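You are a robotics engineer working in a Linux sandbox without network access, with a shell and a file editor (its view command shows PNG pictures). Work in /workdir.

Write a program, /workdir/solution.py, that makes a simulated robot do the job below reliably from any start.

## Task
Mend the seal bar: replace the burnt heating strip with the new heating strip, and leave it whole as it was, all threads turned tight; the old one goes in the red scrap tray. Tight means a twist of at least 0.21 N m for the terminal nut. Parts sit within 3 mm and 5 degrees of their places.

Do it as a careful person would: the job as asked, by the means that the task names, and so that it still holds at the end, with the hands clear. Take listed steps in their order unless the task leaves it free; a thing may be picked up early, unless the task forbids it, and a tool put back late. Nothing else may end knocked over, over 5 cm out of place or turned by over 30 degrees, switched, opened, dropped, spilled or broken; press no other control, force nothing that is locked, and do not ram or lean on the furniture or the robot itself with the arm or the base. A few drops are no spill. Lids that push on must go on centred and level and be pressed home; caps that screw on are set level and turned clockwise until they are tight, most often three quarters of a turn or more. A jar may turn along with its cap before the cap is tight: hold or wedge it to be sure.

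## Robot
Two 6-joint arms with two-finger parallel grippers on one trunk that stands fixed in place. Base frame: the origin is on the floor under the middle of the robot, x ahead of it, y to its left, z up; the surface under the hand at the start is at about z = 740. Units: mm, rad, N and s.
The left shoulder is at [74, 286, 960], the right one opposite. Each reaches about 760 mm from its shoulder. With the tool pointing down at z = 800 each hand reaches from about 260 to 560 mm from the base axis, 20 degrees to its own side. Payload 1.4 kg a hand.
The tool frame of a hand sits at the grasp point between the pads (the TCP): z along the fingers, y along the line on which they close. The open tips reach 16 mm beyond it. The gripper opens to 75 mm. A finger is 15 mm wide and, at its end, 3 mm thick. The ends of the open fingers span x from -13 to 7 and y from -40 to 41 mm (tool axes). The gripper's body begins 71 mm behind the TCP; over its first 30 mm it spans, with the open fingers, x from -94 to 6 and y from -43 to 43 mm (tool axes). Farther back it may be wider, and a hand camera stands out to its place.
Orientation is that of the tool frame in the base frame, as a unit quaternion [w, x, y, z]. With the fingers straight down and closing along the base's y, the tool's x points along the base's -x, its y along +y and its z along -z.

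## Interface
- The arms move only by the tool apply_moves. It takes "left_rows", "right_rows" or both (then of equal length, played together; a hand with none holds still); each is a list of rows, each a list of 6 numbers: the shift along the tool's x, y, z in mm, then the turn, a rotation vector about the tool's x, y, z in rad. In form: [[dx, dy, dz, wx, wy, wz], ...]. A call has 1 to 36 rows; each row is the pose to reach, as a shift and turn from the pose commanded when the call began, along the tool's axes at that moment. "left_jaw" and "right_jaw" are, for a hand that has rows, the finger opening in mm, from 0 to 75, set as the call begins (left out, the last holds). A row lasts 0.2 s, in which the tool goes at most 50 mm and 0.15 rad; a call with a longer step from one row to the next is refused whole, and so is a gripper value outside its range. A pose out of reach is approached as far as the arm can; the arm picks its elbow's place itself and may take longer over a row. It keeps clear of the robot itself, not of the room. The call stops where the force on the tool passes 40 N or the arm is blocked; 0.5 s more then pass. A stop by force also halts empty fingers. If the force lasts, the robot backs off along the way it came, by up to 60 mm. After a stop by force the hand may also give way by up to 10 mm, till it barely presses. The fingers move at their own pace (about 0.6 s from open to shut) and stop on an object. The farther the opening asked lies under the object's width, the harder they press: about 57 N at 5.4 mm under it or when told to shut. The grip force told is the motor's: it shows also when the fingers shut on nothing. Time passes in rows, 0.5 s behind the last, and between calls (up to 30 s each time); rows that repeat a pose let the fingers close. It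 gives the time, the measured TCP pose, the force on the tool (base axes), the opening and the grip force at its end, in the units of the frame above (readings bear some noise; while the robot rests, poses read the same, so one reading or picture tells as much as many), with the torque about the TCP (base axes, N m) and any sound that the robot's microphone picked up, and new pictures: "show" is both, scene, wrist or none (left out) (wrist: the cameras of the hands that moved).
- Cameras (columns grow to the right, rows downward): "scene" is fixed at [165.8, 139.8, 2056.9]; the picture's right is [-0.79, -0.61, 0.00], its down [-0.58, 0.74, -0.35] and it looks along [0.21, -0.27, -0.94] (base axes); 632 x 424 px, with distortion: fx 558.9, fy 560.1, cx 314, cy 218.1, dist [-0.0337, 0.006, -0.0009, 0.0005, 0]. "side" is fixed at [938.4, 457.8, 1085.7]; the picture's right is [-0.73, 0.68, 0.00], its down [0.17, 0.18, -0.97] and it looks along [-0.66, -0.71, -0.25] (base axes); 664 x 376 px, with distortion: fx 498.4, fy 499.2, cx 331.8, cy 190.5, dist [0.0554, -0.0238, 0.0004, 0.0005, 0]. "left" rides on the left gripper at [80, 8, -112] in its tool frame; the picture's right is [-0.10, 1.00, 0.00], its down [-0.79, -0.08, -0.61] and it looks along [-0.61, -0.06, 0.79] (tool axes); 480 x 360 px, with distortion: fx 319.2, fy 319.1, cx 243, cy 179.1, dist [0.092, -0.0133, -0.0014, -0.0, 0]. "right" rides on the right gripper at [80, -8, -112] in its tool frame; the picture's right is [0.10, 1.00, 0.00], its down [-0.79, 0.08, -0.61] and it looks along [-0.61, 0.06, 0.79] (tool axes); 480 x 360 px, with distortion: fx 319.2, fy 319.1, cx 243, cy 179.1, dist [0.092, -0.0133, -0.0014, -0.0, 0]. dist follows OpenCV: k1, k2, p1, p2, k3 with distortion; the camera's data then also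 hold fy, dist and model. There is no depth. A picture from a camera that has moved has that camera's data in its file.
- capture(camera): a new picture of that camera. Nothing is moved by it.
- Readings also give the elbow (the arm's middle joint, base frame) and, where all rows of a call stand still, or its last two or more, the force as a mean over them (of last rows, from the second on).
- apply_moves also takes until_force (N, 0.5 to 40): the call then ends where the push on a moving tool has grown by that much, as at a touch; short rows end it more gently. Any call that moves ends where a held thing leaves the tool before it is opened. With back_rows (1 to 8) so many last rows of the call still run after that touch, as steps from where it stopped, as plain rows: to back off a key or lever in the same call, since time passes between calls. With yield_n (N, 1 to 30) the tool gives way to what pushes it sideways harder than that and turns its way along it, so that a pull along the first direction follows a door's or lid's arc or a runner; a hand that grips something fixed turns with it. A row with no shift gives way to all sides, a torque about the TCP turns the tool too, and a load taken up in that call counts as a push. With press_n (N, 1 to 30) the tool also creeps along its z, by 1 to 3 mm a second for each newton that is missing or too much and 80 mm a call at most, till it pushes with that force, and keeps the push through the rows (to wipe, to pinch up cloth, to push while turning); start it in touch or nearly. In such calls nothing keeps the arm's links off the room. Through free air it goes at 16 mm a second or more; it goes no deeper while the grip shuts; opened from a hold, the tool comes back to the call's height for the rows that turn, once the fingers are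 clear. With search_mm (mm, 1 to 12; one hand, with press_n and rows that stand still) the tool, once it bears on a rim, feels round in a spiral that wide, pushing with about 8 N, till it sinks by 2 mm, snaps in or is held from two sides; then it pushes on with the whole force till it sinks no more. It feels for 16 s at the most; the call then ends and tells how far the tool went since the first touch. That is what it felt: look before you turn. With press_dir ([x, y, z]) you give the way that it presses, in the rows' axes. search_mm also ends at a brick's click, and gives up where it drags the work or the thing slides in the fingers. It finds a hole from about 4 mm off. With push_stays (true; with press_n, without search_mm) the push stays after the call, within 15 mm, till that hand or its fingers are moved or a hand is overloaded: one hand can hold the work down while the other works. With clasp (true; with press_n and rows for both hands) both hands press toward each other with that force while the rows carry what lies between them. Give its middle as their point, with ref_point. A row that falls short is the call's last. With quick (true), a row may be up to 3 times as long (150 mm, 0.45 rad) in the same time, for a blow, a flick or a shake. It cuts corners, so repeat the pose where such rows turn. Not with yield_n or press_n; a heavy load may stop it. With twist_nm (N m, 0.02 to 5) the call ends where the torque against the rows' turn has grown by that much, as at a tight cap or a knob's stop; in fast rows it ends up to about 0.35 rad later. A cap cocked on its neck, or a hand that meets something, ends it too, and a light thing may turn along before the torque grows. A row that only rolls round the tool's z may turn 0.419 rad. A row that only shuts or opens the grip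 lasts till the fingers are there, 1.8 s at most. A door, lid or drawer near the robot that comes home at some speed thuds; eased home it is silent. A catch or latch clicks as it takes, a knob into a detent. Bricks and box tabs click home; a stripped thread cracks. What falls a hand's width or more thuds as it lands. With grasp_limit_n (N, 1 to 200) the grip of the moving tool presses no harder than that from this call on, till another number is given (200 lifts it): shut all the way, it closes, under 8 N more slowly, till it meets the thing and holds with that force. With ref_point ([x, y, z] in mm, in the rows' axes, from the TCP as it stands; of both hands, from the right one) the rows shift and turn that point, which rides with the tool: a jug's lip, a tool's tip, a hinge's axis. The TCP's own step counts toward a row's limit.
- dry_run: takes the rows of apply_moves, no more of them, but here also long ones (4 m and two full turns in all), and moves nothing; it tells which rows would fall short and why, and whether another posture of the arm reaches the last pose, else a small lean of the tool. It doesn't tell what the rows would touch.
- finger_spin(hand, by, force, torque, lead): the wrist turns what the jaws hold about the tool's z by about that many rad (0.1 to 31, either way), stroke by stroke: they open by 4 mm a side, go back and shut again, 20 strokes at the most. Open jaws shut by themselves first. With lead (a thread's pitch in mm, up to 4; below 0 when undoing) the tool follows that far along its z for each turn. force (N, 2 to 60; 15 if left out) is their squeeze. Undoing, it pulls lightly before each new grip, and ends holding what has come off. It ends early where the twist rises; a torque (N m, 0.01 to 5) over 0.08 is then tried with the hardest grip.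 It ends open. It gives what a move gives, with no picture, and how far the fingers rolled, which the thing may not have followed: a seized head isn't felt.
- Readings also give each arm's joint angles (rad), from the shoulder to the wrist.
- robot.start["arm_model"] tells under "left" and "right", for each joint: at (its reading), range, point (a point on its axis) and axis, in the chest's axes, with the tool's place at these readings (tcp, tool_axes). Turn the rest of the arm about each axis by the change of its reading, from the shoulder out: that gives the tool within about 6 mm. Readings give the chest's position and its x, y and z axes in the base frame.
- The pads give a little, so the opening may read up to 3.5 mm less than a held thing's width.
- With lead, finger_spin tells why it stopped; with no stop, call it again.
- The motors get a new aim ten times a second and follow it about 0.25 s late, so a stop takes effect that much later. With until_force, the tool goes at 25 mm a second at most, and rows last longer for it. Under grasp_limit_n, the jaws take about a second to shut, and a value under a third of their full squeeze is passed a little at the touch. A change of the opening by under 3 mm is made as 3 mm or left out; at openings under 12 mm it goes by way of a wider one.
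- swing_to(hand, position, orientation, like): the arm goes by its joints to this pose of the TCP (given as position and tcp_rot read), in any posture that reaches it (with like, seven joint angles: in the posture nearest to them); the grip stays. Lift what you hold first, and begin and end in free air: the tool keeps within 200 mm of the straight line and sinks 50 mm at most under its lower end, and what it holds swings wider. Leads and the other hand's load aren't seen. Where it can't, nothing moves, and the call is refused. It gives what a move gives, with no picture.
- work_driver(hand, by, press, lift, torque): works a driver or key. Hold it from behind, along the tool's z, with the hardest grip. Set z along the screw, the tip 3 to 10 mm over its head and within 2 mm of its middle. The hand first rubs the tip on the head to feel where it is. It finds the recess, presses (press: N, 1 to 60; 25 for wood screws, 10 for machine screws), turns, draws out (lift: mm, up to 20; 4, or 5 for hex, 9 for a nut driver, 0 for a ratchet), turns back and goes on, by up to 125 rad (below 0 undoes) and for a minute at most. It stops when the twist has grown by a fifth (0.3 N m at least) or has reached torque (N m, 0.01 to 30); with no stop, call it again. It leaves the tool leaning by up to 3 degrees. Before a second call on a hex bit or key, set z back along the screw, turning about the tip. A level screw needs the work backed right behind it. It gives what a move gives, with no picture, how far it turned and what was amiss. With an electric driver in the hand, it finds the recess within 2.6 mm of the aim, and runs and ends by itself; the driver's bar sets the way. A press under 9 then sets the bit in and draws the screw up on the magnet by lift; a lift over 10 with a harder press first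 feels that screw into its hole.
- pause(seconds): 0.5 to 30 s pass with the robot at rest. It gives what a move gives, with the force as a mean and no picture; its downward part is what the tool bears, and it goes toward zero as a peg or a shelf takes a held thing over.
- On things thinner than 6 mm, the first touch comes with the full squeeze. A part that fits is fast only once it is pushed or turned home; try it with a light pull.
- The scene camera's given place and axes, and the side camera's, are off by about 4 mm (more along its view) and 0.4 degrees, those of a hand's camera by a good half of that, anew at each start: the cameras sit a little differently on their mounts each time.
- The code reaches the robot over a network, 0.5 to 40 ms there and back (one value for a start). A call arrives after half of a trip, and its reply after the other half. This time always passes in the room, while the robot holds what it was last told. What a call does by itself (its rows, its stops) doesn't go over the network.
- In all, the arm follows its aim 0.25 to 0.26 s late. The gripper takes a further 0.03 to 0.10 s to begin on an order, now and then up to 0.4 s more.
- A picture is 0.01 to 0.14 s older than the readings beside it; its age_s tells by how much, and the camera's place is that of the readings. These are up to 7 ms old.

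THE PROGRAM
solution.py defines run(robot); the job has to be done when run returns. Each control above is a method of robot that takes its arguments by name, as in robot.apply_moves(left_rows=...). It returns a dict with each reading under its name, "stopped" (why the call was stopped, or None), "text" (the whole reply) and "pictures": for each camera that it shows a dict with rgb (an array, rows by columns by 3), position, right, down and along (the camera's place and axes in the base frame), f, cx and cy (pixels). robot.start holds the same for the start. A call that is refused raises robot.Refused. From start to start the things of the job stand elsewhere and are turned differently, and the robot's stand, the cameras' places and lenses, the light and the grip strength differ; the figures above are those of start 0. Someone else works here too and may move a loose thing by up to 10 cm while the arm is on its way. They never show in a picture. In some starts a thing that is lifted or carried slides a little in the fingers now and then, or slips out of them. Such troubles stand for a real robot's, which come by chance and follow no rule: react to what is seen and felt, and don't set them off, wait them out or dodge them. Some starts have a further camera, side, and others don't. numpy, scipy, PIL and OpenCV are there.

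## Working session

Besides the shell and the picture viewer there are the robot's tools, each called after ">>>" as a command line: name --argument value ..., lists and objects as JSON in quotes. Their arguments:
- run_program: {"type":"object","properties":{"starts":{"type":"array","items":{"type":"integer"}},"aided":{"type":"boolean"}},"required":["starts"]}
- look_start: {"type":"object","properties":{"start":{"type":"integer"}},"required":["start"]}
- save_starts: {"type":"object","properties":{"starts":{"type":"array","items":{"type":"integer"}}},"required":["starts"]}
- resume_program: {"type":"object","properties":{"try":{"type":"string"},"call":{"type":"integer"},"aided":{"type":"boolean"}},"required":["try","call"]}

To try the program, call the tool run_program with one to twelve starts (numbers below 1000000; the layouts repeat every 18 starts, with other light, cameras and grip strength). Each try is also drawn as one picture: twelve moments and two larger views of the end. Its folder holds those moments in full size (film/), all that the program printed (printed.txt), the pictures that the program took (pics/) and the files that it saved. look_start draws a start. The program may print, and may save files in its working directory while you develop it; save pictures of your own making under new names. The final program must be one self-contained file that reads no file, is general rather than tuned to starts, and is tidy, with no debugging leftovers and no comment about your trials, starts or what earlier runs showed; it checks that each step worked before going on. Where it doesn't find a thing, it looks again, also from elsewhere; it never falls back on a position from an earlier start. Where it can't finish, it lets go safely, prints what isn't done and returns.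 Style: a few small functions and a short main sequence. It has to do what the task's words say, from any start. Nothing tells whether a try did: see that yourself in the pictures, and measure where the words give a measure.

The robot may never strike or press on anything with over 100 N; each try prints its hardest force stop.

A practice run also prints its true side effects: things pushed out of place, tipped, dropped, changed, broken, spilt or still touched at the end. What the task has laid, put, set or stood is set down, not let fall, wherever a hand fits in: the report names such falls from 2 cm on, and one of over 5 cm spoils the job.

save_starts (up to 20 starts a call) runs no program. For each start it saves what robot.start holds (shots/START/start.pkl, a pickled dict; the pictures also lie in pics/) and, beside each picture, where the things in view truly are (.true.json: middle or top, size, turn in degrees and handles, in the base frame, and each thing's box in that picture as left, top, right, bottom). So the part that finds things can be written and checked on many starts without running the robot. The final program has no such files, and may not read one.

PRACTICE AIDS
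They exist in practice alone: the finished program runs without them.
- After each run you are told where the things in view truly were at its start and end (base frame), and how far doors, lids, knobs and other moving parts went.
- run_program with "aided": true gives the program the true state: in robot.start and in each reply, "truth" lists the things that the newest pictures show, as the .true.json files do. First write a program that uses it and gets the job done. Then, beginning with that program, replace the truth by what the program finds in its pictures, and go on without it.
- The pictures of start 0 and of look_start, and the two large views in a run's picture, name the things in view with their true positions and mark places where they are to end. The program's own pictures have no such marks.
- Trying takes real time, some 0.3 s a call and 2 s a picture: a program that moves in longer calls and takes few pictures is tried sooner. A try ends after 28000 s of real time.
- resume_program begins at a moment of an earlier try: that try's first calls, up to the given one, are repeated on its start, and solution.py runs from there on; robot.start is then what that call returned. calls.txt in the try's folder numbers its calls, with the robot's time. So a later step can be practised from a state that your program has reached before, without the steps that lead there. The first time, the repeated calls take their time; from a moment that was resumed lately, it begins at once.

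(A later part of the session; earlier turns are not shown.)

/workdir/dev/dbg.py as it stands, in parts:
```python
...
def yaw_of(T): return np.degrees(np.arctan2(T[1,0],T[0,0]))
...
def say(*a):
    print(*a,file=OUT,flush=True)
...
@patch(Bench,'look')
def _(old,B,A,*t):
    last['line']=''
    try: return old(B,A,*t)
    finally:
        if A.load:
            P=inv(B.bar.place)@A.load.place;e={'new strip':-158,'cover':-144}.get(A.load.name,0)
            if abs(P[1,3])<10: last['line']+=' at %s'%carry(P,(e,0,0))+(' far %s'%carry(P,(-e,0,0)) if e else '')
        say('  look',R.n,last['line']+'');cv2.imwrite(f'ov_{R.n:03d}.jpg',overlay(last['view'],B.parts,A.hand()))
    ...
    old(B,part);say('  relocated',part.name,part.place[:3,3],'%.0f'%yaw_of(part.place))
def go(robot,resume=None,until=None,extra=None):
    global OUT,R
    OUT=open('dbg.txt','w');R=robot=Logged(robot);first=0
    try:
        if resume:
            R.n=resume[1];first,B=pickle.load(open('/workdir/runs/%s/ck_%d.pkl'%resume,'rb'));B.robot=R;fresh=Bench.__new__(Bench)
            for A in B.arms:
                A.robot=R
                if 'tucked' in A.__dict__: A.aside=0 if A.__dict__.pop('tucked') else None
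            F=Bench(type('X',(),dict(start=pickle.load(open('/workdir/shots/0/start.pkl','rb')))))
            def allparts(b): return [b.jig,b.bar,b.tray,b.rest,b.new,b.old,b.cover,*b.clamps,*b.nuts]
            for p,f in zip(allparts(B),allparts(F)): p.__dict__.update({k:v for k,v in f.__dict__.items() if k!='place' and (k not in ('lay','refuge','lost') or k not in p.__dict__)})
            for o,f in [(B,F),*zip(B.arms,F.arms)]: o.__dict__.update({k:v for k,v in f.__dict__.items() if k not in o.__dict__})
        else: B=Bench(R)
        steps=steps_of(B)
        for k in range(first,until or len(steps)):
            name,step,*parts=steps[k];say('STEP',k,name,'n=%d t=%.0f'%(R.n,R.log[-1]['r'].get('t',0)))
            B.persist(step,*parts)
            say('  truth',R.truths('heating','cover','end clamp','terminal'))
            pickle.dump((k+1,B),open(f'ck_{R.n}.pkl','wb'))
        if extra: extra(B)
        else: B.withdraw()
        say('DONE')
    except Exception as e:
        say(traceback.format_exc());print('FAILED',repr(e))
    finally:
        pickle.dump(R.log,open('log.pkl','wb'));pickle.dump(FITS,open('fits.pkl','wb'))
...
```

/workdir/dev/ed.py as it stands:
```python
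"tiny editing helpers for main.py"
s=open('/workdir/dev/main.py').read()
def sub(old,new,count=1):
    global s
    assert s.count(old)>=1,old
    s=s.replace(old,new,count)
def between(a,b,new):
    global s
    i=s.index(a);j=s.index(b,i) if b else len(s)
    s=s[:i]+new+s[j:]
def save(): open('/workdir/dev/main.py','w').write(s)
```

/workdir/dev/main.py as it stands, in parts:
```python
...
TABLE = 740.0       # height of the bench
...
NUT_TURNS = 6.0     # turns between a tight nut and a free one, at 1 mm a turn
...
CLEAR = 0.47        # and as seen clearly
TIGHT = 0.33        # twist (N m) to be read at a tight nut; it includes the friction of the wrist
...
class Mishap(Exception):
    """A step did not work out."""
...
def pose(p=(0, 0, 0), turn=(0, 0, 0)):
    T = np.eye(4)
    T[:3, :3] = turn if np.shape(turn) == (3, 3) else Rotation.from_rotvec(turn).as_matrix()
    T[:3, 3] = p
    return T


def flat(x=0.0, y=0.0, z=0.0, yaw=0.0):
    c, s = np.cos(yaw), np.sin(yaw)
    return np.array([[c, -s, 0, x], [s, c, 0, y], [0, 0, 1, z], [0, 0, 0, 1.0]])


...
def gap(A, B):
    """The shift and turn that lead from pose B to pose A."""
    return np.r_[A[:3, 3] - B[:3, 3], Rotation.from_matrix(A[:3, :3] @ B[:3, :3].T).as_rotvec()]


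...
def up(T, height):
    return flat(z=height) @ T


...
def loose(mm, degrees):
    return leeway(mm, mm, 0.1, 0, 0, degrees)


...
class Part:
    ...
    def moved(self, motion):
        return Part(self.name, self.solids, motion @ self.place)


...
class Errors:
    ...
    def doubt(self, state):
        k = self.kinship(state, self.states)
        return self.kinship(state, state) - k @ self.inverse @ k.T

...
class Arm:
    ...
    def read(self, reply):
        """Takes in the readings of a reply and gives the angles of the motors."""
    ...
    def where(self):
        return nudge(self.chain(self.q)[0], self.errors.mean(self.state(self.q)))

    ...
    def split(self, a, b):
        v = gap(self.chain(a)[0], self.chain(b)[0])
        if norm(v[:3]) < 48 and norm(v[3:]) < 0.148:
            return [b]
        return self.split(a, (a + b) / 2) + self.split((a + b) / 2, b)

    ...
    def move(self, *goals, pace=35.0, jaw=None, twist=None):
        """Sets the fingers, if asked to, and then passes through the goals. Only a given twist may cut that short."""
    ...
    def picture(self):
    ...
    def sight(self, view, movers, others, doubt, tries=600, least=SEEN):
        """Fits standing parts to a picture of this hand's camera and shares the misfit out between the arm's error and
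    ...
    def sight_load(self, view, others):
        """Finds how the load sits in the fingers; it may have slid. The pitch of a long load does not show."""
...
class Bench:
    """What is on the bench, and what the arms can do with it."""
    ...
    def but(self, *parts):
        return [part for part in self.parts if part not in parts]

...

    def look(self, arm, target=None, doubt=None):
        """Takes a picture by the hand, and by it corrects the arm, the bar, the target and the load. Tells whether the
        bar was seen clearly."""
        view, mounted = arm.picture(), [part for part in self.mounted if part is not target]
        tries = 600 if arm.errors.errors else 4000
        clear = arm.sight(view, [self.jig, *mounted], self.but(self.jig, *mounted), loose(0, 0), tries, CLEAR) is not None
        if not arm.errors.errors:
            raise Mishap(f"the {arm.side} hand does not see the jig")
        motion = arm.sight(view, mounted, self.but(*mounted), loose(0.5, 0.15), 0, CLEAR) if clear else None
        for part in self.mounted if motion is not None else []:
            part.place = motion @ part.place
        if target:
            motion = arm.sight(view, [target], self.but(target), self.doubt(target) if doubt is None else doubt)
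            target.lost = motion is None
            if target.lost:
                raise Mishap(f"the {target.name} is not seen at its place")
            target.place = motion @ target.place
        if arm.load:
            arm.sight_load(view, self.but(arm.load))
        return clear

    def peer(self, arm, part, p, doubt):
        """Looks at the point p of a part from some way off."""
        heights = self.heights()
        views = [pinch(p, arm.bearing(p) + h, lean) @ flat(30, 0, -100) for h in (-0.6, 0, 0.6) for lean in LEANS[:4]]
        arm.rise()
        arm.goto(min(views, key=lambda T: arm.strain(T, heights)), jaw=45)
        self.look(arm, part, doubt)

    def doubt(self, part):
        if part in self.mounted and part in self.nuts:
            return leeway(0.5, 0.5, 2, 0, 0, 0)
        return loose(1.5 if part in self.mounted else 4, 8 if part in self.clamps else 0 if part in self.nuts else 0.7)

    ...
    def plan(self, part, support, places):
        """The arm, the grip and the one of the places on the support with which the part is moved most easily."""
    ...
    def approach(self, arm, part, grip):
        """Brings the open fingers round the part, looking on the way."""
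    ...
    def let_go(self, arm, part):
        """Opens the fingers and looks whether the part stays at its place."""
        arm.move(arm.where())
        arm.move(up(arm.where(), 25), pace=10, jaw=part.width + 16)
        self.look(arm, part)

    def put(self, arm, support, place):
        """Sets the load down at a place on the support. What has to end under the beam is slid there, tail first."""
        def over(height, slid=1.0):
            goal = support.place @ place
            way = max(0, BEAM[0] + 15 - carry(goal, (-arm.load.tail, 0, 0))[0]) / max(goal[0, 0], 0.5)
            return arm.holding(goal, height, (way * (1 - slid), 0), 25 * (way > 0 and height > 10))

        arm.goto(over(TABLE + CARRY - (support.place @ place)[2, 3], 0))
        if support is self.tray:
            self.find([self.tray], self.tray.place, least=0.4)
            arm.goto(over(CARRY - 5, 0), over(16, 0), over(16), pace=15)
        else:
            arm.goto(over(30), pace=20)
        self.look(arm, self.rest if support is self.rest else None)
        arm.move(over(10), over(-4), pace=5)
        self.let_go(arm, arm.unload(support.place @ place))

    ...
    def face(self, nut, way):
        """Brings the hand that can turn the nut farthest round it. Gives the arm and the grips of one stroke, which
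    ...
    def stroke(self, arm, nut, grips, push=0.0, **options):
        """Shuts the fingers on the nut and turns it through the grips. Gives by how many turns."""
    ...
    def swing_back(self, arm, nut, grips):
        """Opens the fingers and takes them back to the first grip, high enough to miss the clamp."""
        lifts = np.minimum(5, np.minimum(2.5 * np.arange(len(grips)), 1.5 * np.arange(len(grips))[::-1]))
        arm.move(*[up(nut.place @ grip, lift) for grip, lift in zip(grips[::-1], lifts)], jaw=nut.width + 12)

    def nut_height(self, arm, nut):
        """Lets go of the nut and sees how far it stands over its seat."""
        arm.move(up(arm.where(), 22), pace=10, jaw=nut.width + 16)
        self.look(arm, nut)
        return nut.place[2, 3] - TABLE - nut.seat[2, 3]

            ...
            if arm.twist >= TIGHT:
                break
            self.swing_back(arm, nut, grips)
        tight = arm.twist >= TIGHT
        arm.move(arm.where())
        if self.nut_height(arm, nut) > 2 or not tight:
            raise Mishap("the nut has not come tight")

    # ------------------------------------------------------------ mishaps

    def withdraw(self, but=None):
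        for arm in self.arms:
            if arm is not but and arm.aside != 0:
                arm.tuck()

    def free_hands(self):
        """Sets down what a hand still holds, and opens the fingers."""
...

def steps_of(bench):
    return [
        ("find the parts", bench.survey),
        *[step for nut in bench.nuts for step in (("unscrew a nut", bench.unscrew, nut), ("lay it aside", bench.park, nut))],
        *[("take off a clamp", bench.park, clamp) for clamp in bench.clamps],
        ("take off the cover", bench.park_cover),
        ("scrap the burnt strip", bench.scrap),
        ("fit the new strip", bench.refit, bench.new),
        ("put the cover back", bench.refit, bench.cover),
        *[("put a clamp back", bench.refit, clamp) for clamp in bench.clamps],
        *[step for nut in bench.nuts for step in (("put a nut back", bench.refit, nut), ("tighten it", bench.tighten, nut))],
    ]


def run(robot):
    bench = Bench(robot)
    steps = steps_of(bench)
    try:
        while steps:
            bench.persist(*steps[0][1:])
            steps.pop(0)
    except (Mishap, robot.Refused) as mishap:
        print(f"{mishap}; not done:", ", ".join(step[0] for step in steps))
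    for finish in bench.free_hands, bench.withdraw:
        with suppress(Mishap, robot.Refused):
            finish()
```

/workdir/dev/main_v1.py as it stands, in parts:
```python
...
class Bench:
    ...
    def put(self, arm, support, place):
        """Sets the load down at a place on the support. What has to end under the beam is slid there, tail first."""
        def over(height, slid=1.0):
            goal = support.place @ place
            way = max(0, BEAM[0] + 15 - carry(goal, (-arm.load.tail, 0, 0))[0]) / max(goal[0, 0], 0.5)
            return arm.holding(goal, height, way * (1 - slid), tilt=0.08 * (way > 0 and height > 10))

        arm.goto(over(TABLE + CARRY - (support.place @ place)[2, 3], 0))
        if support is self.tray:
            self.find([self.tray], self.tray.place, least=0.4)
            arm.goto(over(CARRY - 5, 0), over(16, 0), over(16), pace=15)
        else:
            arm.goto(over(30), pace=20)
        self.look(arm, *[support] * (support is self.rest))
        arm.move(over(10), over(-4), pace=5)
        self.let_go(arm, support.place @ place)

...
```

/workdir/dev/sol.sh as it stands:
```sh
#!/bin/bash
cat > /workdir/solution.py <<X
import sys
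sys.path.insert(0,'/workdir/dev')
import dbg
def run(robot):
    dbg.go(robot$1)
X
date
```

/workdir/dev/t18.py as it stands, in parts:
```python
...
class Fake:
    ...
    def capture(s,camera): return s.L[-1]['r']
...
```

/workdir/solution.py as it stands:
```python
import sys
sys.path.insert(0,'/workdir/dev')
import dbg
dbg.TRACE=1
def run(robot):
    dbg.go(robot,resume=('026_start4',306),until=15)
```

View /workdir/view/f27.png

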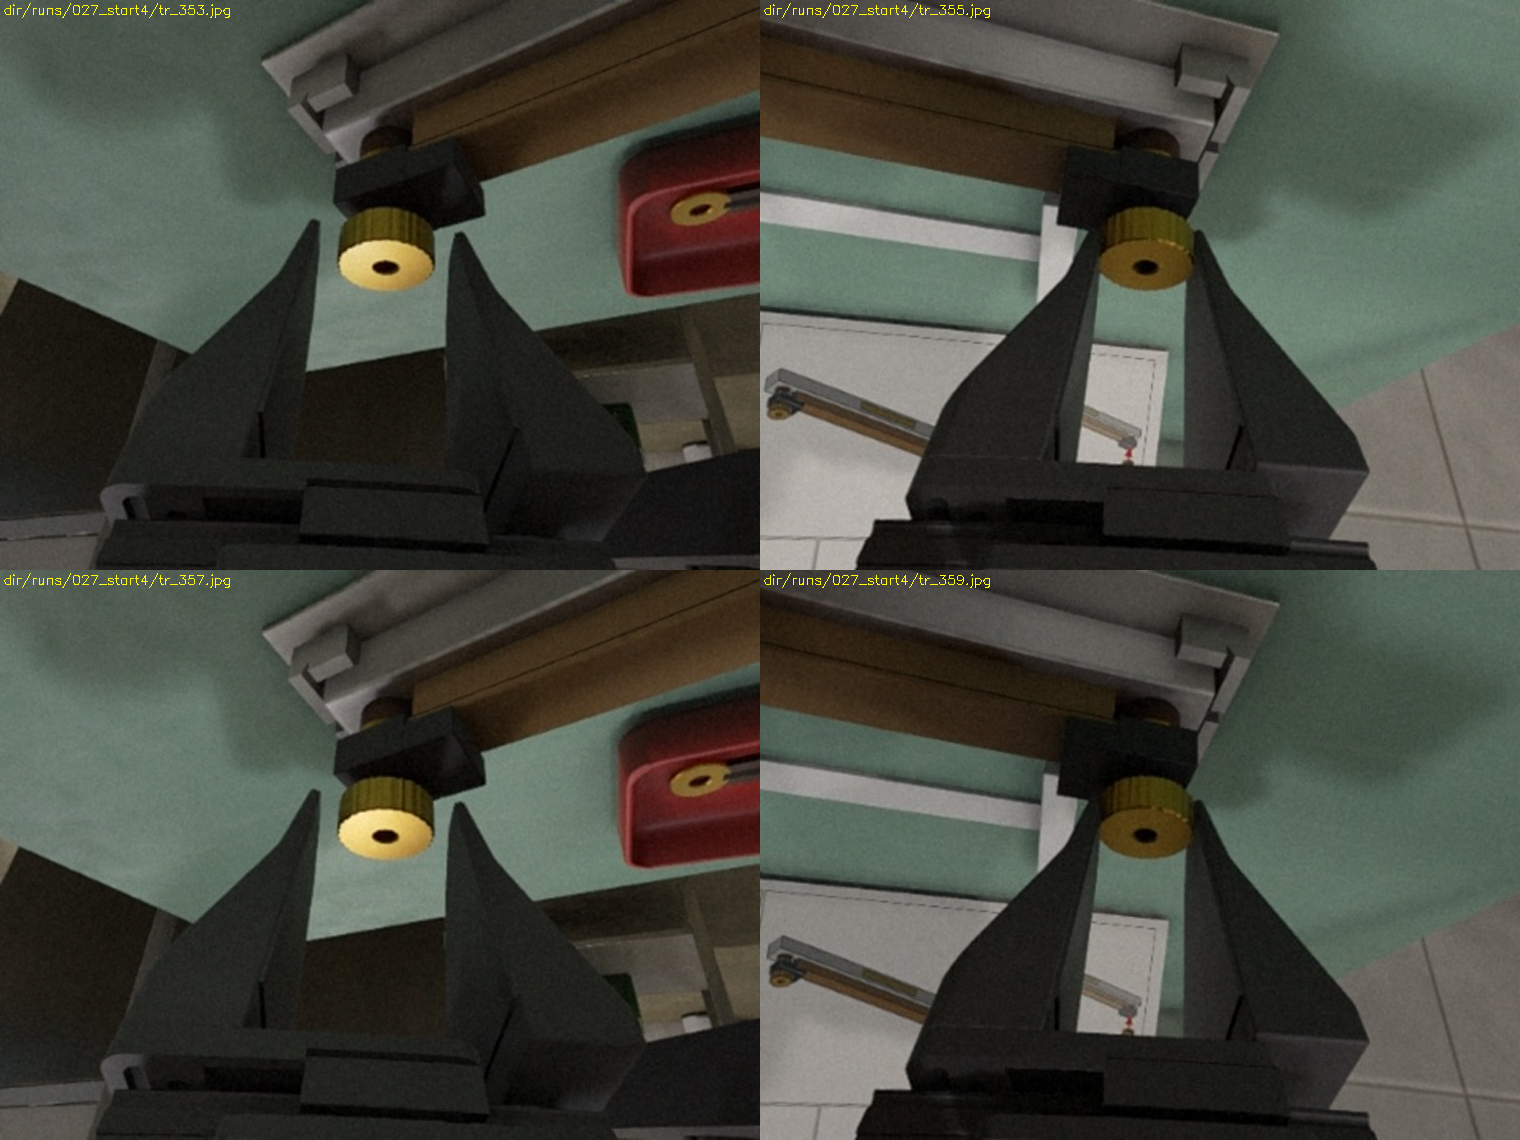

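```bash
cd /workdir/dev && cp main.py main_v2.py && python3 - <<'X'
from ed import *
between('    def look(self, arm, target=None','    def peer(','''    def look(self, arm, *targets, doubt=None):
        """Takes a picture by the hand, and by it corrects the arm, the bar, the targets and the load. Tells whether the
        bar was seen clearly."""
        view, mounted = arm.picture(), [part for part in self.mounted if part not in targets]
        tries = 600 if arm.errors.errors else 4000
        clear = arm.sight(view, [self.jig, *mounted], self.but(self.jig, *mounted), loose(0, 0), tries, CLEAR) is not None
        if not arm.errors.errors:
            raise Mishap(f"the {arm.side} hand does not see the jig")
        if clear:
            centred = self.jig.place @ inv(self.bar.place)    # the bar has a little play in its jig
            motion = arm.sight(view, [part.moved(centred) for part in mounted], self.but(*mounted), loose(0.8, 0.3), 0, CLEAR)
            for part in self.mounted if motion is not None else []:
                part.place = motion @ centred @ part.place
        for target in targets:
            motion = arm.sight(view, [target], self.but(target), self.doubt(target) if doubt is None else doubt)
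            target.lost = motion is None
            if target.lost:
                raise Mishap(f"the {target.name} is not seen at its place")
            target.place = motion @ target.place
        if arm.load:
            arm.sight_load(view, self.but(arm.load))
        return clear

''')
sub("self.look(arm, part, doubt)","self.look(arm, part, doubt=doubt)")
sub("8 if part in self.clamps else","10 if part in self.clamps else")
sub("self.look(arm, self.rest if support is self.rest else None)","self.look(arm, *[support] * (support is self.rest))")
between('    def nut_height(','    # ------------------------------------------------------------ mishaps','''    def nut_height(self, arm, nut, clamp):
        """Lets go of the nut and sees how far it stands over its seat, and how the clamp under it is turned."""
        arm.move(up(arm.where(), 22), pace=10, jaw=nut.width + 16)
        self.look(arm, nut, clamp)
        return nut.place[2, 3] - TABLE - nut.seat[2, 3]

    def unscrew(self, nut, clamp, turns=NUT_TURNS + 0.5):
        arm, grips = self.face(nut, 1)
        done = self.stroke(arm, nut, grips, -0.3)
        while done < turns:
            self.swing_back(arm, nut, grips)
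            done += self.stroke(arm, nut, grips, -0.3)
        if self.nut_height(arm, nut, clamp) < turns - 2.5:
            raise Mishap("the nut has not come up")

    def askew(self, clamp):
        return abs(gap(clamp.place, self.bar.place @ clamp.seat)[5]) > np.radians(3)

    def straighten(self, clamp):
        """Takes a clamp by its lip, beside the nut, and turns it into line with the bar."""
        arm, grip, _, seat = self.plan(clamp, self.bar, [clamp.seat])
        self.approach(arm, clamp, flat(17) @ grip)
        clamp.place = self.bar.place @ seat
        arm.move(clamp.place @ flat(17) @ grip, jaw=0)
        self.let_go(arm, clamp)

    def tighten(self, nut, clamp):
        if self.askew(clamp):
            self.unscrew(nut, clamp, 0.3)
            self.straighten(clamp)
        arm, grips = self.face(nut, -1)
        turns = 0.0
        while turns < NUT_TURNS + 3:
            turns += self.stroke(arm, nut, grips, 2.0 if turns < 1.5 else 0.5, twist=0.2)
            T = arm.where()
            while arm.twist < TIGHT + 0.08 and gap(T, nut.place @ grips[-1])[5] > 0.04:
                T = pose(nut.place[:3, 3]) @ flat(yaw=-0.06) @ pose(-nut.place[:3, 3]) @ T
                arm.move(T)
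            if arm.twist >= TIGHT:
                break
            self.swing_back(arm, nut, grips)
        tight = arm.twist >= TIGHT
        arm.move(arm.where())
        if self.nut_height(arm, nut, clamp) > 2 or not tight:
            raise Mishap("the nut has not come tight")
        if self.askew(clamp):
            raise Mishap("the clamp has turned under the nut")

''')
between('def steps_of','def run(','''def steps_of(bench):
    steps = [("find the parts", bench.survey)]
    for nut, clamp in zip(bench.nuts, bench.clamps):
        steps += [("unscrew a nut", bench.unscrew, nut, clamp), ("lay it aside", bench.park, nut)]
    steps += [("take off a clamp", bench.park, clamp) for clamp in bench.clamps]
    steps += [("take off the cover", bench.park_cover), ("scrap the burnt strip", bench.scrap)]
    steps += [("fit the new strip", bench.refit, bench.new), ("put the cover back", bench.refit, bench.cover)]
    steps += [("put a clamp back", bench.refit, clamp) for clamp in bench.clamps]
    for nut, clamp in zip(bench.nuts, bench.clamps):
        steps += [("put a nut back", bench.refit, nut), ("tighten it", bench.tighten, nut, clamp)]
    return steps


''')
save()
X
python3 - <<'X'
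s=open('/workdir/dev/dbg.py').read()
s=s.replace("def _(old,B,A,*t):\n    last['line']=''\n    try: return old(B,A,*t)","def _(old,B,A,*t,**k):\n    last['line']=''\n    try: return old(B,A,*t,**k)")
s=s.replace("def go(robot,resume=None,until=None,extra=None):","def go(robot,resume=None,until=None,extra=None,back=0):")
s=s.replace("B.robot=R;fresh=Bench.__new__(Bench)","B.robot=R;first-=back")
open('/workdir/dev/dbg.py','w').write(s)
X
./sol.sh ",resume=('026_start4',354),back=1,until=15"
```

```text
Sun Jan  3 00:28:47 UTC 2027
```

>>> resume_program --try "026_start4" --call 354 --aided true

```text
start 4: the program ran to its end; ended at 914 s after 70 calls; force stops 0; side effects: none; picture: runs/028_start4/film.png
truly, at the start (base frame, mm): new heating strip middle [443.0, -176.0, 756.0], turned -134.0 degrees; non-stick cover middle [368.0, -135.0, 775.0], turned -135.0 degrees; end clamp middle [475.0, -29.0, 787.0], turned -135.0 degrees; end clamp middle [262.0, -242.0, 787.0], turned 45.0 degrees; terminal nut middle [480.0, -23.0, 802.0], turned -135.0 degrees; terminal nut middle [257.0, -247.0, 802.0], turned -135.0 degrees; scrap top [215.0, -108.0, 744.0], turned -142.0 degrees; seal bar middle [368.0, -135.0, 775.0], turned -135.0 degrees; red scrap tray middle [215.0, -108.0, 752.0], turned -142.0 degrees; strip rest middle [461.0, -194.0, 747.0], turned -134.0 degrees; leaflet middle [606.0, -345.0, 873.0], turned -132.0 degrees; figure seven type block middle [104.0, -525.0, 761.0], turned -135.0 degrees; type tray middle [16.0, -473.0, 746.0], turned -135.0 degrees; figure two type block middle [22.0, -514.0, 761.0], turned -135.0 degrees; figure four type block middle [68.0, -561.0, 761.0], turned -135.0 degrees
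truly, at the end (base frame, mm): non-stick cover middle [368.0, -136.0, 775.0], turned -135.0 degrees; end clamp middle [474.0, -28.0, 787.0], turned -135.0 degrees; end clamp middle [261.0, -242.0, 787.0], turned 45.0 degrees; terminal nut middle [479.0, -23.0, 802.0], turned 134.0 degrees; terminal nut middle [287.0, -342.0, 748.0], turned 179.0 degrees; burnt heating strip middle [217.0, -108.0, 746.0], turned -142.0 degrees; scrap top [215.0, -108.0, 744.0], turned -142.0 degrees; figure eight type block middle [57.0, -479.0, 761.0], turned -135.0 degrees; figure seven type block middle [104.0, -525.0, 761.0], turned -135.0 degrees; figure two type block middle [22.0, -514.0, 761.0], turned -135.0 degrees; figure four type block middle [68.0, -561.0, 761.0], turned -135.0 degrees; type tray middle [16.0, -473.0, 746.0], turned -135.0 degrees; frame nut middle [-155.0, -460.0, 748.0], turned 45.0 degrees; type holder middle [-169.0, -658.0, 761.0], turned -135.0 degrees; clamp frame middle [-67.0, -761.0, 750.0], turned -135.0 degrees; leaflet middle [74.0, -901.0, 873.0], turned -135.0 degrees
the clamp has turned under the nut
```

```bash
cd /workdir/dev && cat /workdir/runs/028_start4/dbg.txt | cut -c1-240
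```

```text
STEP 14 tighten it n=354 t=831
  look 357  | jig 0.54 arm(-1.4 0.8 0.4|0.2 0.3 0.1) | seal bar 0.50 1.4 -1.3 0.0 0.2° | terminal  0.72 -0.7 -1.0 -0.3 0.0°
  look 359  | jig 0.42 | terminal  0.75 -0.1 0.1 -0.4 0.0°
  look 361  | jig 0.41 | terminal  0.81 0.1 -0.1 -0.4 0.0°
  look 363  | jig 0.40 | terminal  0.72 -0.2 0.3 0.6 0.0°
    move 364 r (-2.3 0.2 -4.3|-0.5 0.3 0.3) F [3.4 2.  1.7] M -0.01 jaw 43.6
  face right lean 22 19
  !! 365 stopped in row 4 (right hand): the torque grew by the amount asked; the commanded pose is now the measured one [('stopped in row 4 (right hand)', 'the torque grew by the amount asked; the commanded pose is now the measured one')]
    move 365 r (3.7 -1.8 -1.1|0.1 -1.8 134.2) F [-4.1 -2.2 -2. ] M -0.02 jaw 26.8
  look 380  | jig 0.53 arm(-1.0 0.4 -0.3|0.0 0.2 -0.0) | seal bar 0.37 | terminal  0.72 -0.1 -0.2 -0.5 0.0° | end clamp 0.64 -0.7 0.1 0.0 15.7°
  MISHAP 380 the clamp has turned under the nut tighten<persist
    move 381 r  F [ 0.  -0.1 -1.8] M 0.04 jaw 44.2
  look 384  | jig 0.64 arm(-0.0 0.2 0.2|0.0 -0.0 -0.0) | seal bar 0.61 0.4 -0.4 0.0 -0.1° | terminal  0.81 0.3 -0.3 0.3 -0.0°
  look 386  | jig 0.69 arm(-0.9 0.8 -0.1|0.1 0.1 0.1) | seal bar 0.70 0.3 -0.1 0.0 -0.3° | terminal  0.79 -0.5 0.3 -0.1 0.0°
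  look 388  | jig 0.69 arm(-0.6 1.2 -0.3|0.2 0.1 -0.0) | seal bar 0.71 0.6 -0.6 0.0 -0.3° | terminal  0.74 0.4 0.2 0.1 0.0°
  look 390  | jig 0.61 arm(0.5 -0.1 -0.8|-0.1 -0.1 -0.1) | seal bar 0.53 0.1 -1.0 0.0 -0.2° | terminal  0.72 0.3 -0.2 0.1 0.0°
    move 391 r (1.0 -1.3 -0.5|-0.4 0.0 -0.2) F [3.6 4.3 3.5] M -0.04 jaw 44.2
  face right lean 22 19
    move 392 r (0.3 0.3 -2.3|0.1 0.3 0.0) F [-7.7 -3.7 -1.4] M -0.11 jaw 26.4
  look 394  | jig 0.61 arm(-0.5 -1.0 -0.7|-0.2 0.2 -0.1) | seal bar 0.61 -0.1 -0.8 0.0 -0.1° | terminal  0.77 -0.2 -0.4 0.5 0.0° | end clamp 0.62 0.1 -0.3 0.0 1.1°
  plan 0.0s right lean 22 grip [ 6.4 -0.  18.1] to [490.1 -20.5 780. ] -135
  look 397  | jig 0.66 arm(-1.0 -0.2 0.1|-0.1 0.2 -0.3) | seal bar 0.57 0.4 -0.7 0.0 0.0° | end clamp 0.62 0.5 0.4 0.0 -1.0°
  look 399  | jig 0.66 arm(0.3 -0.4 0.5|-0.1 -0.1 -0.1) | seal bar 0.55 0.6 -0.4 0.0 0.0° | end clamp 0.68 0.0 -0.0 0.0 0.2°
    move 400 r (-0.4 -0.8 0.1|-0.4 0.3 -0.1) F [-0.8  1.   0.9] M -0.02 jaw 41.4
  look 404  | jig 0.66 arm(-0.2 -0.3 -0.0|0.1 0.2 -0.6) | seal bar 0.69 1.0 -0.9 0.0 0.3° | end clamp 0.64 -0.3 1.3 0.0 -1.7°
  look 407  | jig 0.55 arm(-0.6 0.5 -1.1|0.2 0.1 -0.3) | seal bar 0.57 -0.2 -1.4 0.0 0.2° | terminal  0.75 0.6 0.8 -0.7 0.0°
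  look 409  | jig 0.78 arm(-0.4 0.3 -0.2|0.1 0.1 -0.2) | seal bar 0.74 0.6 -1.7 0.0 0.4° | terminal  0.77 -0.3 0.0 -0.3 0.0°
  look 411  | jig 0.64 arm(0.1 0.1 0.6|0.1 0.0 -0.3) | seal bar 0.60 0.1 -1.1 0.0 0.3° | terminal  0.81 0.1 -0.2 0.0 0.0°
  look 413  | jig 0.64 arm(0.4 -0.4 0.4|-0.0 0.1 -0.4) | seal bar 0.63 -0.1 -0.8 0.0 0.3° | terminal  0.72 0.1 -0.4 0.7 0.0°
    move 414 r (-0.2 0.4 -0.2|-0.1 -0.0 0.1) F [4.  1.2 0.6] M -0.01 jaw 45.0
  face right lean 22 19
  !! 415 stopped in row 13 (right hand): the torque grew by the amount asked; the commanded pose is now the measured one [('stopped in row 13 (right hand)', 'the torque grew by the amount asked; the commanded pose is now the measured one')]
    move 415 r (-0.0 -5.7 0.4|-0.0 -0.0 65.4) F [-0.2  0.8 -0.9] M -0.07 jaw 26.8
  look 422  | jig 0.73 arm(-0.1 0.5 -1.0|0.1 0.0 -0.4) | seal bar 0.66 0.2 -0.0 0.0 -0.1° | terminal  0.81 -0.3 0.3 -1.4 0.0° | end clamp 0.64 -0.9 -0.5 0.0 0.7°
  truth [('non-stick', [368.0, -136.0, 775.0], -135.0, 0), ('end clamp', [474.0, -28.0, 787.0], -135.0, 0), ('end clamp', [261.0, -242.0, 787.0], 45.0, 0), ('terminal ', [479.0, -23.0, 802.0], 134.0, 0), ('terminal ', [287.0, -342.0, 748.0]
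DONE
```

```bash
cd /workdir/dev && python3 - <<'X'
import pickle,numpy as np
from scipy.spatial.transform import Rotation
np.set_printoptions(suppress=True,precision=2,linewidth=200)
L=pickle.load(open('/workdir/runs/028_start4/log.pkl','rb'))
for l in L:
    if 364<=l['n']<=379 or 414<=l['n']<=421:
        r=l['r']
        if 'right_moment' in r:
            R=Rotation.from_quat(np.roll(r['right_tcp_rot'],-1)).as_matrix()
            print(l['n'],np.array(r['right_moment']),np.array(r['right_ft_force']),'yaw %.1f'%np.degrees(np.arctan2(R[1,1],R[0,1])),r['right_opening'],r['right_grasp_force'],np.array(r['right_position']))
X
```

```text
364 [ 0.05  0.07 -0.01] [3.4 2.  1.7] yaw -163.8 43.6 0.0 [480.5 -18.  809.9]
365 [ 0.15 -0.06 -0.02] [-4.1 -2.2 -2. ] yaw -167.6 26.8 49.8 [482.2 -13.3 811.1]
366 [0.11 0.15 0.25] [5.5 2.3 0.5] yaw -170.2 26.8 50.5 [482.3 -12.7 811.7]
367 [0.15 0.07 0.24] [4.2 1.4 0.1] yaw -173.5 26.8 50.4 [483.2 -13.7 811.4]
368 [0.14 0.01 0.27] [ 6.4  2.5 -1.4] yaw -176.9 26.8 49.8 [483.2 -12.9 811.6]
369 [0.09 0.04 0.22] [ 4.3  2.7 -0.3] yaw 179.6 26.8 49.8 [484.  -13.8 811.4]
370 [0.12 0.1  0.26] [ 0.4  0.4 -0.7] yaw 176.5 26.8 49.6 [483.6 -13.2 811.2]
371 [0.09 0.06 0.32] [ 4.8  1.3 -1.5] yaw 172.7 26.8 49.7 [484.3 -13.8 811.5]
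372 [0.13 0.08 0.25] [ 5.   1.5 -0.5] yaw 169.4 26.8 50.0 [484.3 -13.5 811.6]
373 [0.1  0.09 0.28] [ 4.1  2.1 -0.3] yaw 166.0 26.8 50.1 [485.  -14.1 811.7]
374 [0.12 0.11 0.31] [ 4.8  2.2 -0.1] yaw 162.8 26.8 50.4 [485.1 -14.1 811.7]
375 [0.03 0.13 0.25] [ 0.9  0.3 -1.6] yaw 158.9 26.8 50.1 [485.2 -14.4 811.6]
376 [0.1  0.04 0.14] [ 0.7  1.2 -3.6] yaw 154.8 26.6 49.7 [486.  -14.4 811.6]
377 [0.1  0.2  0.46] [-0.3 -2.   0.2] yaw 152.3 26.2 50.0 [486.3 -13.9 811.5]
378 [0.1  0.02 0.05] [ 0.7 -0.3 -2.6] yaw 152.3 26.2 50.4 [486.7 -14.3 811.5]
379 [ 0.07 -0.02 -0.01] [-1.6 -1.9 -1.1] yaw 152.0 44.2 0.1 [487.2 -14.3 833.9]
414 [-0.07  0.05 -0.01] [4.  1.2 0.6] yaw -163.3 45.0 0.1 [481.6 -17.4 813.7]
415 [ 0.11 -0.05 -0.07] [-0.2  0.8 -0.9] yaw 123.3 26.8 50.3 [480.1 -21.5 813.2]
416 [0.06 0.05 0.18] [ 0.7 -1.3  0.1] yaw 121.6 26.8 50.2 [479.3 -20.7 813. ]
417 [0.06 0.09 0.29] [-0.9 -2.2  0.8] yaw 118.6 26.8 50.0 [479.1 -20.7 813. ]
418 [0.06 0.11 0.37] [-2.  -3.1 -0.7] yaw 115.0 26.8 49.8 [478.8 -20.7 813.1]
419 [ 0.21 -0.03  0.49] [-3.  -3.5 -0.2] yaw 112.1 26.8 50.0 [478.9 -20.7 813.3]
420 [0.1  0.06 0.03] [2.4 0.6 2.1] yaw 112.2 26.8 50.0 [479.  -20.7 813.4]
421 [ 0.03 -0.04  0.02] [-0.2  0.5 -1.3] yaw 112.3 43.8 0.0 [479.4 -19.3 837.9]
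```

```bash
cd /workdir/dev && python3 - <<'X'
import pickle,numpy as np
from scipy.spatial.transform import Rotation
np.set_printoptions(suppress=True,precision=2,linewidth=200)
L=pickle.load(open('/workdir/runs/028_start4/log.pkl','rb'))
for l in L:
    r=l['r']
    if r.get('pictures') and 'truth' in r:
        print(l['n'],[(t['centre'],t['yaw']) for t in r['truth'] if t['name'] in('terminal nut','end clamp') and t['centre'][0]>400])
print([t for t in r['truth'] if 'nut' in t['name']][:1] if 'truth' in r else '')
for run,a,b in (('026_start4',347,353),('026_start4',426,433),('026_start4',444,450),('027_start4',377,383)):
  L=pickle.load(open(f'/workdir/runs/{run}/log.pkl','rb'))
  for l in L:
    if a<=l['n']<=b:
        r=l['r']
        if 'right_moment' in r and l['call']!='capture':
            R=Rotation.from_quat(np.roll(r['right_tcp_rot'],-1)).as_matrix()
            print(run,l['n'],np.array(r['right_moment']),np.array(r['right_ft_force']),'yaw %.1f'%np.degrees(np.arctan2(R[1,1],R[0,1])),r['right_opening'],r['right_grasp_force'],np.array(r['right_position']))
X
```

```text
0 [([477.0, -29.0, 787.0], -119.0), ([480.0, -23.0, 802.0], 131.0)]
357 [([477.0, -29.0, 787.0], -119.0), ([480.0, -23.0, 802.0], 131.0)]
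359 [([477.0, -29.0, 787.0], -119.0), ([480.0, -23.0, 802.0], 131.0)]
361 [([477.0, -29.0, 787.0], -119.0), ([480.0, -23.0, 802.0], 131.0)]
363 [([477.0, -29.0, 787.0], -119.0), ([480.0, -23.0, 802.0], 131.0)]
380 [([477.0, -30.0, 787.0], -119.0), ([480.0, -24.0, 802.0], 93.0)]
384 [([477.0, -30.0, 787.0], -119.0), ([480.0, -24.0, 802.0], 93.0)]
386 [([477.0, -30.0, 787.0], -119.0), ([480.0, -24.0, 802.0], 93.0)]
388 [([477.0, -30.0, 787.0], -119.0), ([480.0, -24.0, 802.0], 93.0)]
390 [([477.0, -30.0, 787.0], -119.0), ([480.0, -24.0, 802.0], 93.0)]
394 [([477.0, -30.0, 787.0], -119.0), ([480.0, -24.0, 802.0], -127.0)]
397 [([477.0, -30.0, 787.0], -119.0), ([480.0, -24.0, 802.0], -127.0)]
399 [([477.0, -30.0, 787.0], -119.0), ([480.0, -24.0, 802.0], -127.0)]
404 [([474.0, -28.0, 787.0], -135.0), ([479.0, -23.0, 802.0], -142.0)]
407 [([474.0, -28.0, 787.0], -135.0), ([479.0, -23.0, 802.0], -142.0)]
409 [([474.0, -28.0, 787.0], -135.0), ([479.0, -23.0, 802.0], -142.0)]
411 [([474.0, -28.0, 787.0], -135.0), ([479.0, -23.0, 802.0], -142.0)]
413 [([474.0, -28.0, 787.0], -135.0), ([479.0, -23.0, 802.0], -142.0)]
422 [([474.0, -28.0, 787.0], -135.0), ([479.0, -23.0, 802.0], 134.0)]
[{'name': 'terminal nut', 'centre': [479.0, -23.0, 802.0], 'size': [28.0, 28.0, 16.0], 'yaw': 134.0, 'tilt': 0, 'foot_top_z': [794.0, 810.0]}]
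026_start4 347 [-0.02 -0.06 -0.04] [-5.9 -2.  -0.4] yaw -164.6 39.4 0.0 [484.5 -22.9 813.9]
026_start4 348 [ 0.04 -0.03 -0.03] [1.2 2.6 1.6] yaw 91.6 26.6 50.0 [477.2 -21.2 815. ]
026_start4 349 [0.05 0.18 0.29] [-2.3 -3.5  0.5] yaw 90.2 26.6 49.9 [476.5 -20.2 814.7]
026_start4 350 [0.07 0.13 0.4 ] [ 0.6 -0.7  2.2] yaw 87.0 26.6 49.9 [476.9 -20.5 814.8]
026_start4 351 [0.17 0.02 0.44] [-3.4 -5.7 -0.2] yaw 83.9 26.6 50.4 [476.2 -19.7 814.7]
026_start4 352 [ 0.22 -0.05  0.07] [-1.9 -2.3  1.2] yaw 83.9 26.6 49.4 [476.2 -19.7 814.9]
026_start4 353 [ 0.04 -0.02  0.04] [ 0.   0.1 -1.7] yaw 83.9 43.6 0.1 [475.3 -20.5 837.1]
026_start4 426 [-0.05  0.03 -0.05] [ 2.  -0.3 -0.3] yaw 178.1 40.2 0.0 [ 260.7 -243.6  815.3]
026_start4 427 [-0.2   0.09 -0.01] [-0.4 -0.4  0. ] yaw 78.5 26.8 49.4 [ 257.  -249.2  813.9]
026_start4 428 [ 0.15 -0.08  0.2 ] [ 0.6  0.3 -0.2] yaw 76.9 26.8 50.1 [ 256.8 -249.3  813.9]
026_start4 429 [-0.16  0.12  0.3 ] [2.6 2.  0. ] yaw 73.9 26.8 49.6 [ 256.6 -249.1  813.8]
026_start4 430 [ 0.18 -0.19  0.35] [1.9 0.1 0.4] yaw 70.9 26.8 50.2 [ 256.1 -249.3  813.7]
026_start4 431 [ 0.14 -0.1   0.52] [-0.3 -1.  -0.4] yaw 67.5 26.8 50.1 [ 255.8 -249.3  813.6]
026_start4 432 [-0.25  0.17  0.14] [ 3.5  1.1 -0.1] yaw 67.6 26.8 50.6 [ 256.  -249.4  813.6]
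026_start4 433 [ 0.02 -0.05  0.  ] [-0.2  0.4 -1.5] yaw 67.1 43.8 0.2 [ 256.9 -250.5  836.4]
026_start4 444 [-0.01  0.    0.03] [-1.5 -0.8  1.6] yaw 178.5 43.8 0.0 [ 261.2 -244.7  815.1]
026_start4 445 [ 0.07 -0.18 -0.08] [1.3 1.3 1.3] yaw 175.9 26.4 48.5 [ 261.4 -244.6  814.4]
026_start4 446 [ 0.05 -0.15  0.19] [-2.3 -1.   0.2] yaw 174.5 26.2 47.6 [ 261.3 -245.4  814.4]
026_start4 447 [-0.01 -0.03  0.26] [-1.8 -1.  -0.2] yaw 172.3 26.2 47.0 [ 261.5 -245.1  814.3]
026_start4 448 [0.06 0.12 0.47] [-1.1 -1.7  1.3] yaw 169.2 26.2 46.7 [ 261.5 -245.3  814.3]
026_start4 449 [-0.1  -0.09 -0.05] [-0.7  0.5  0.7] yaw 169.2 26.2 46.9 [ 261.5 -245.4  814.4]
026_start4 450 [ 0.01 -0.04 -0.03] [-1.1  1.6 -1.3] yaw 169.4 44.2 0.1 [ 262.  -246.1  837.8]
027_start4 378 [ 0.09 -0.01 -0.05] [2.9 2.  1.5] yaw 95.1 26.6 49.8 [478.1 -21.1 815.3]
027_start4 380 [ 0.19 -0.12  0.19] [ 0.8  0.  -0.5] yaw 93.4 26.6 49.9 [477.7 -20.6 815.2]
027_start4 381 [ 0.33 -0.16  0.46] [-5.1 -6.2  0.5] yaw 90.4 26.6 49.7 [477.5 -20.4 815. ]
027_start4 382 [ 0.38 -0.2   0.15] [-6.2 -5.4  0.7] yaw 90.5 26.6 50.7 [477.5 -20.3 815. ]
027_start4 383 [ 0.06 -0.01  0.06] [-3.2 -3.2 -1.4] yaw 90.5 43.5 0.1 [478.2 -20.1 838. ]
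```

```bash
cd /workdir/dev && cat > /workdir/solution.py <<'X'
import sys
sys.path.insert(0,'/workdir/dev')
import dbg
from main import *
def extra(B):
    nut=B.nuts[1];arm,grips=B.face(nut,-1);R=dbg.R
    def show(w):
        r=R.capture(camera=arm.side);last=[l['r'] for l in R.log if l['call']=='apply_moves'][-1]
        dbg.say('  creep',w,'M',np.array(last[arm.side+'_moment']).round(2).tolist(),'F',np.array(last[arm.side+'_ft_force']),'yaw %.1f'%dbg.yaw_of(arm.where()),arm.opening,[t['yaw'] for t in r['truth'] if t['name']=='terminal nut' and t['centre'][0]<400],[l for l in last['text'].split('\n') if 'sound' in l or 'hear' in l])
    arm.move(jaw=0);T=arm.where();show('grip')
    def turn(a):
        nonlocal T
        T=pose(nut.place[:3, 3]) @ flat(yaw=a) @ pose(-nut.place[:3, 3]) @ T;arm.move(T);show('%.2f'%a)
    for k in range(22):
        turn(-0.05)
        if arm.twist>0.75: break
    for k in range(26): turn(0.06)
    for k in range(26):
        turn(-0.06)
        if arm.twist>0.75: break
    arm.move(arm.where());arm.move(jaw=45)
def run(robot):
    dbg.VERBOSE=0
    dbg.go(robot,resume=('026_start4',451),extra=extra)
X
```

```text
(no output)
```

>>> resume_program --try "026_start4" --call 451 --aided true

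```text
start 4: the program ran to its end; ended at 1156 s after 162 calls; force stops 0; side effects: none; picture: runs/029_start4/film.png
truly, at the start (base frame, mm): new heating strip middle [443.0, -176.0, 756.0], turned -134.0 degrees; non-stick cover middle [368.0, -135.0, 775.0], turned -135.0 degrees; end clamp middle [475.0, -29.0, 787.0], turned -135.0 degrees; end clamp middle [262.0, -242.0, 787.0], turned 45.0 degrees; terminal nut middle [480.0, -23.0, 802.0], turned -135.0 degrees; terminal nut middle [257.0, -247.0, 802.0], turned -135.0 degrees; scrap top [215.0, -108.0, 744.0], turned -142.0 degrees; seal bar middle [368.0, -135.0, 775.0], turned -135.0 degrees; red scrap tray middle [215.0, -108.0, 752.0], turned -142.0 degrees; strip rest middle [461.0, -194.0, 747.0], turned -134.0 degrees; leaflet middle [606.0, -345.0, 873.0], turned -132.0 degrees; figure seven type block middle [104.0, -525.0, 761.0], turned -135.0 degrees; type tray middle [16.0, -473.0, 746.0], turned -135.0 degrees; figure two type block middle [22.0, -514.0, 761.0], turned -135.0 degrees; figure four type block middle [68.0, -561.0, 761.0], turned -135.0 degrees
truly, at the end (base frame, mm): non-stick cover middle [368.0, -136.0, 775.0], turned -135.0 degrees; end clamp middle [477.0, -30.0, 787.0], turned -119.0 degrees; end clamp middle [261.0, -242.0, 787.0], turned 44.0 degrees; terminal nut middle [480.0, -24.0, 802.0], turned 131.0 degrees; terminal nut middle [256.0, -247.0, 802.0], turned 166.0 degrees; burnt heating strip middle [217.0, -108.0, 746.0], turned -142.0 degrees; scrap top [215.0, -108.0, 744.0], turned -142.0 degrees; red scrap tray middle [215.0, -108.0, 752.0], turned -142.0 degrees; seal bar middle [368.0, -135.0, 775.0], turned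 -135.0 degrees; strip rest middle [461.0, -194.0, 747.0], turned -134.0 degrees; type tray middle [16.0, -473.0, 746.0], turned -135.0 degrees; leaflet middle [606.0, -345.0, 873.0], turned -132.0 degrees
```

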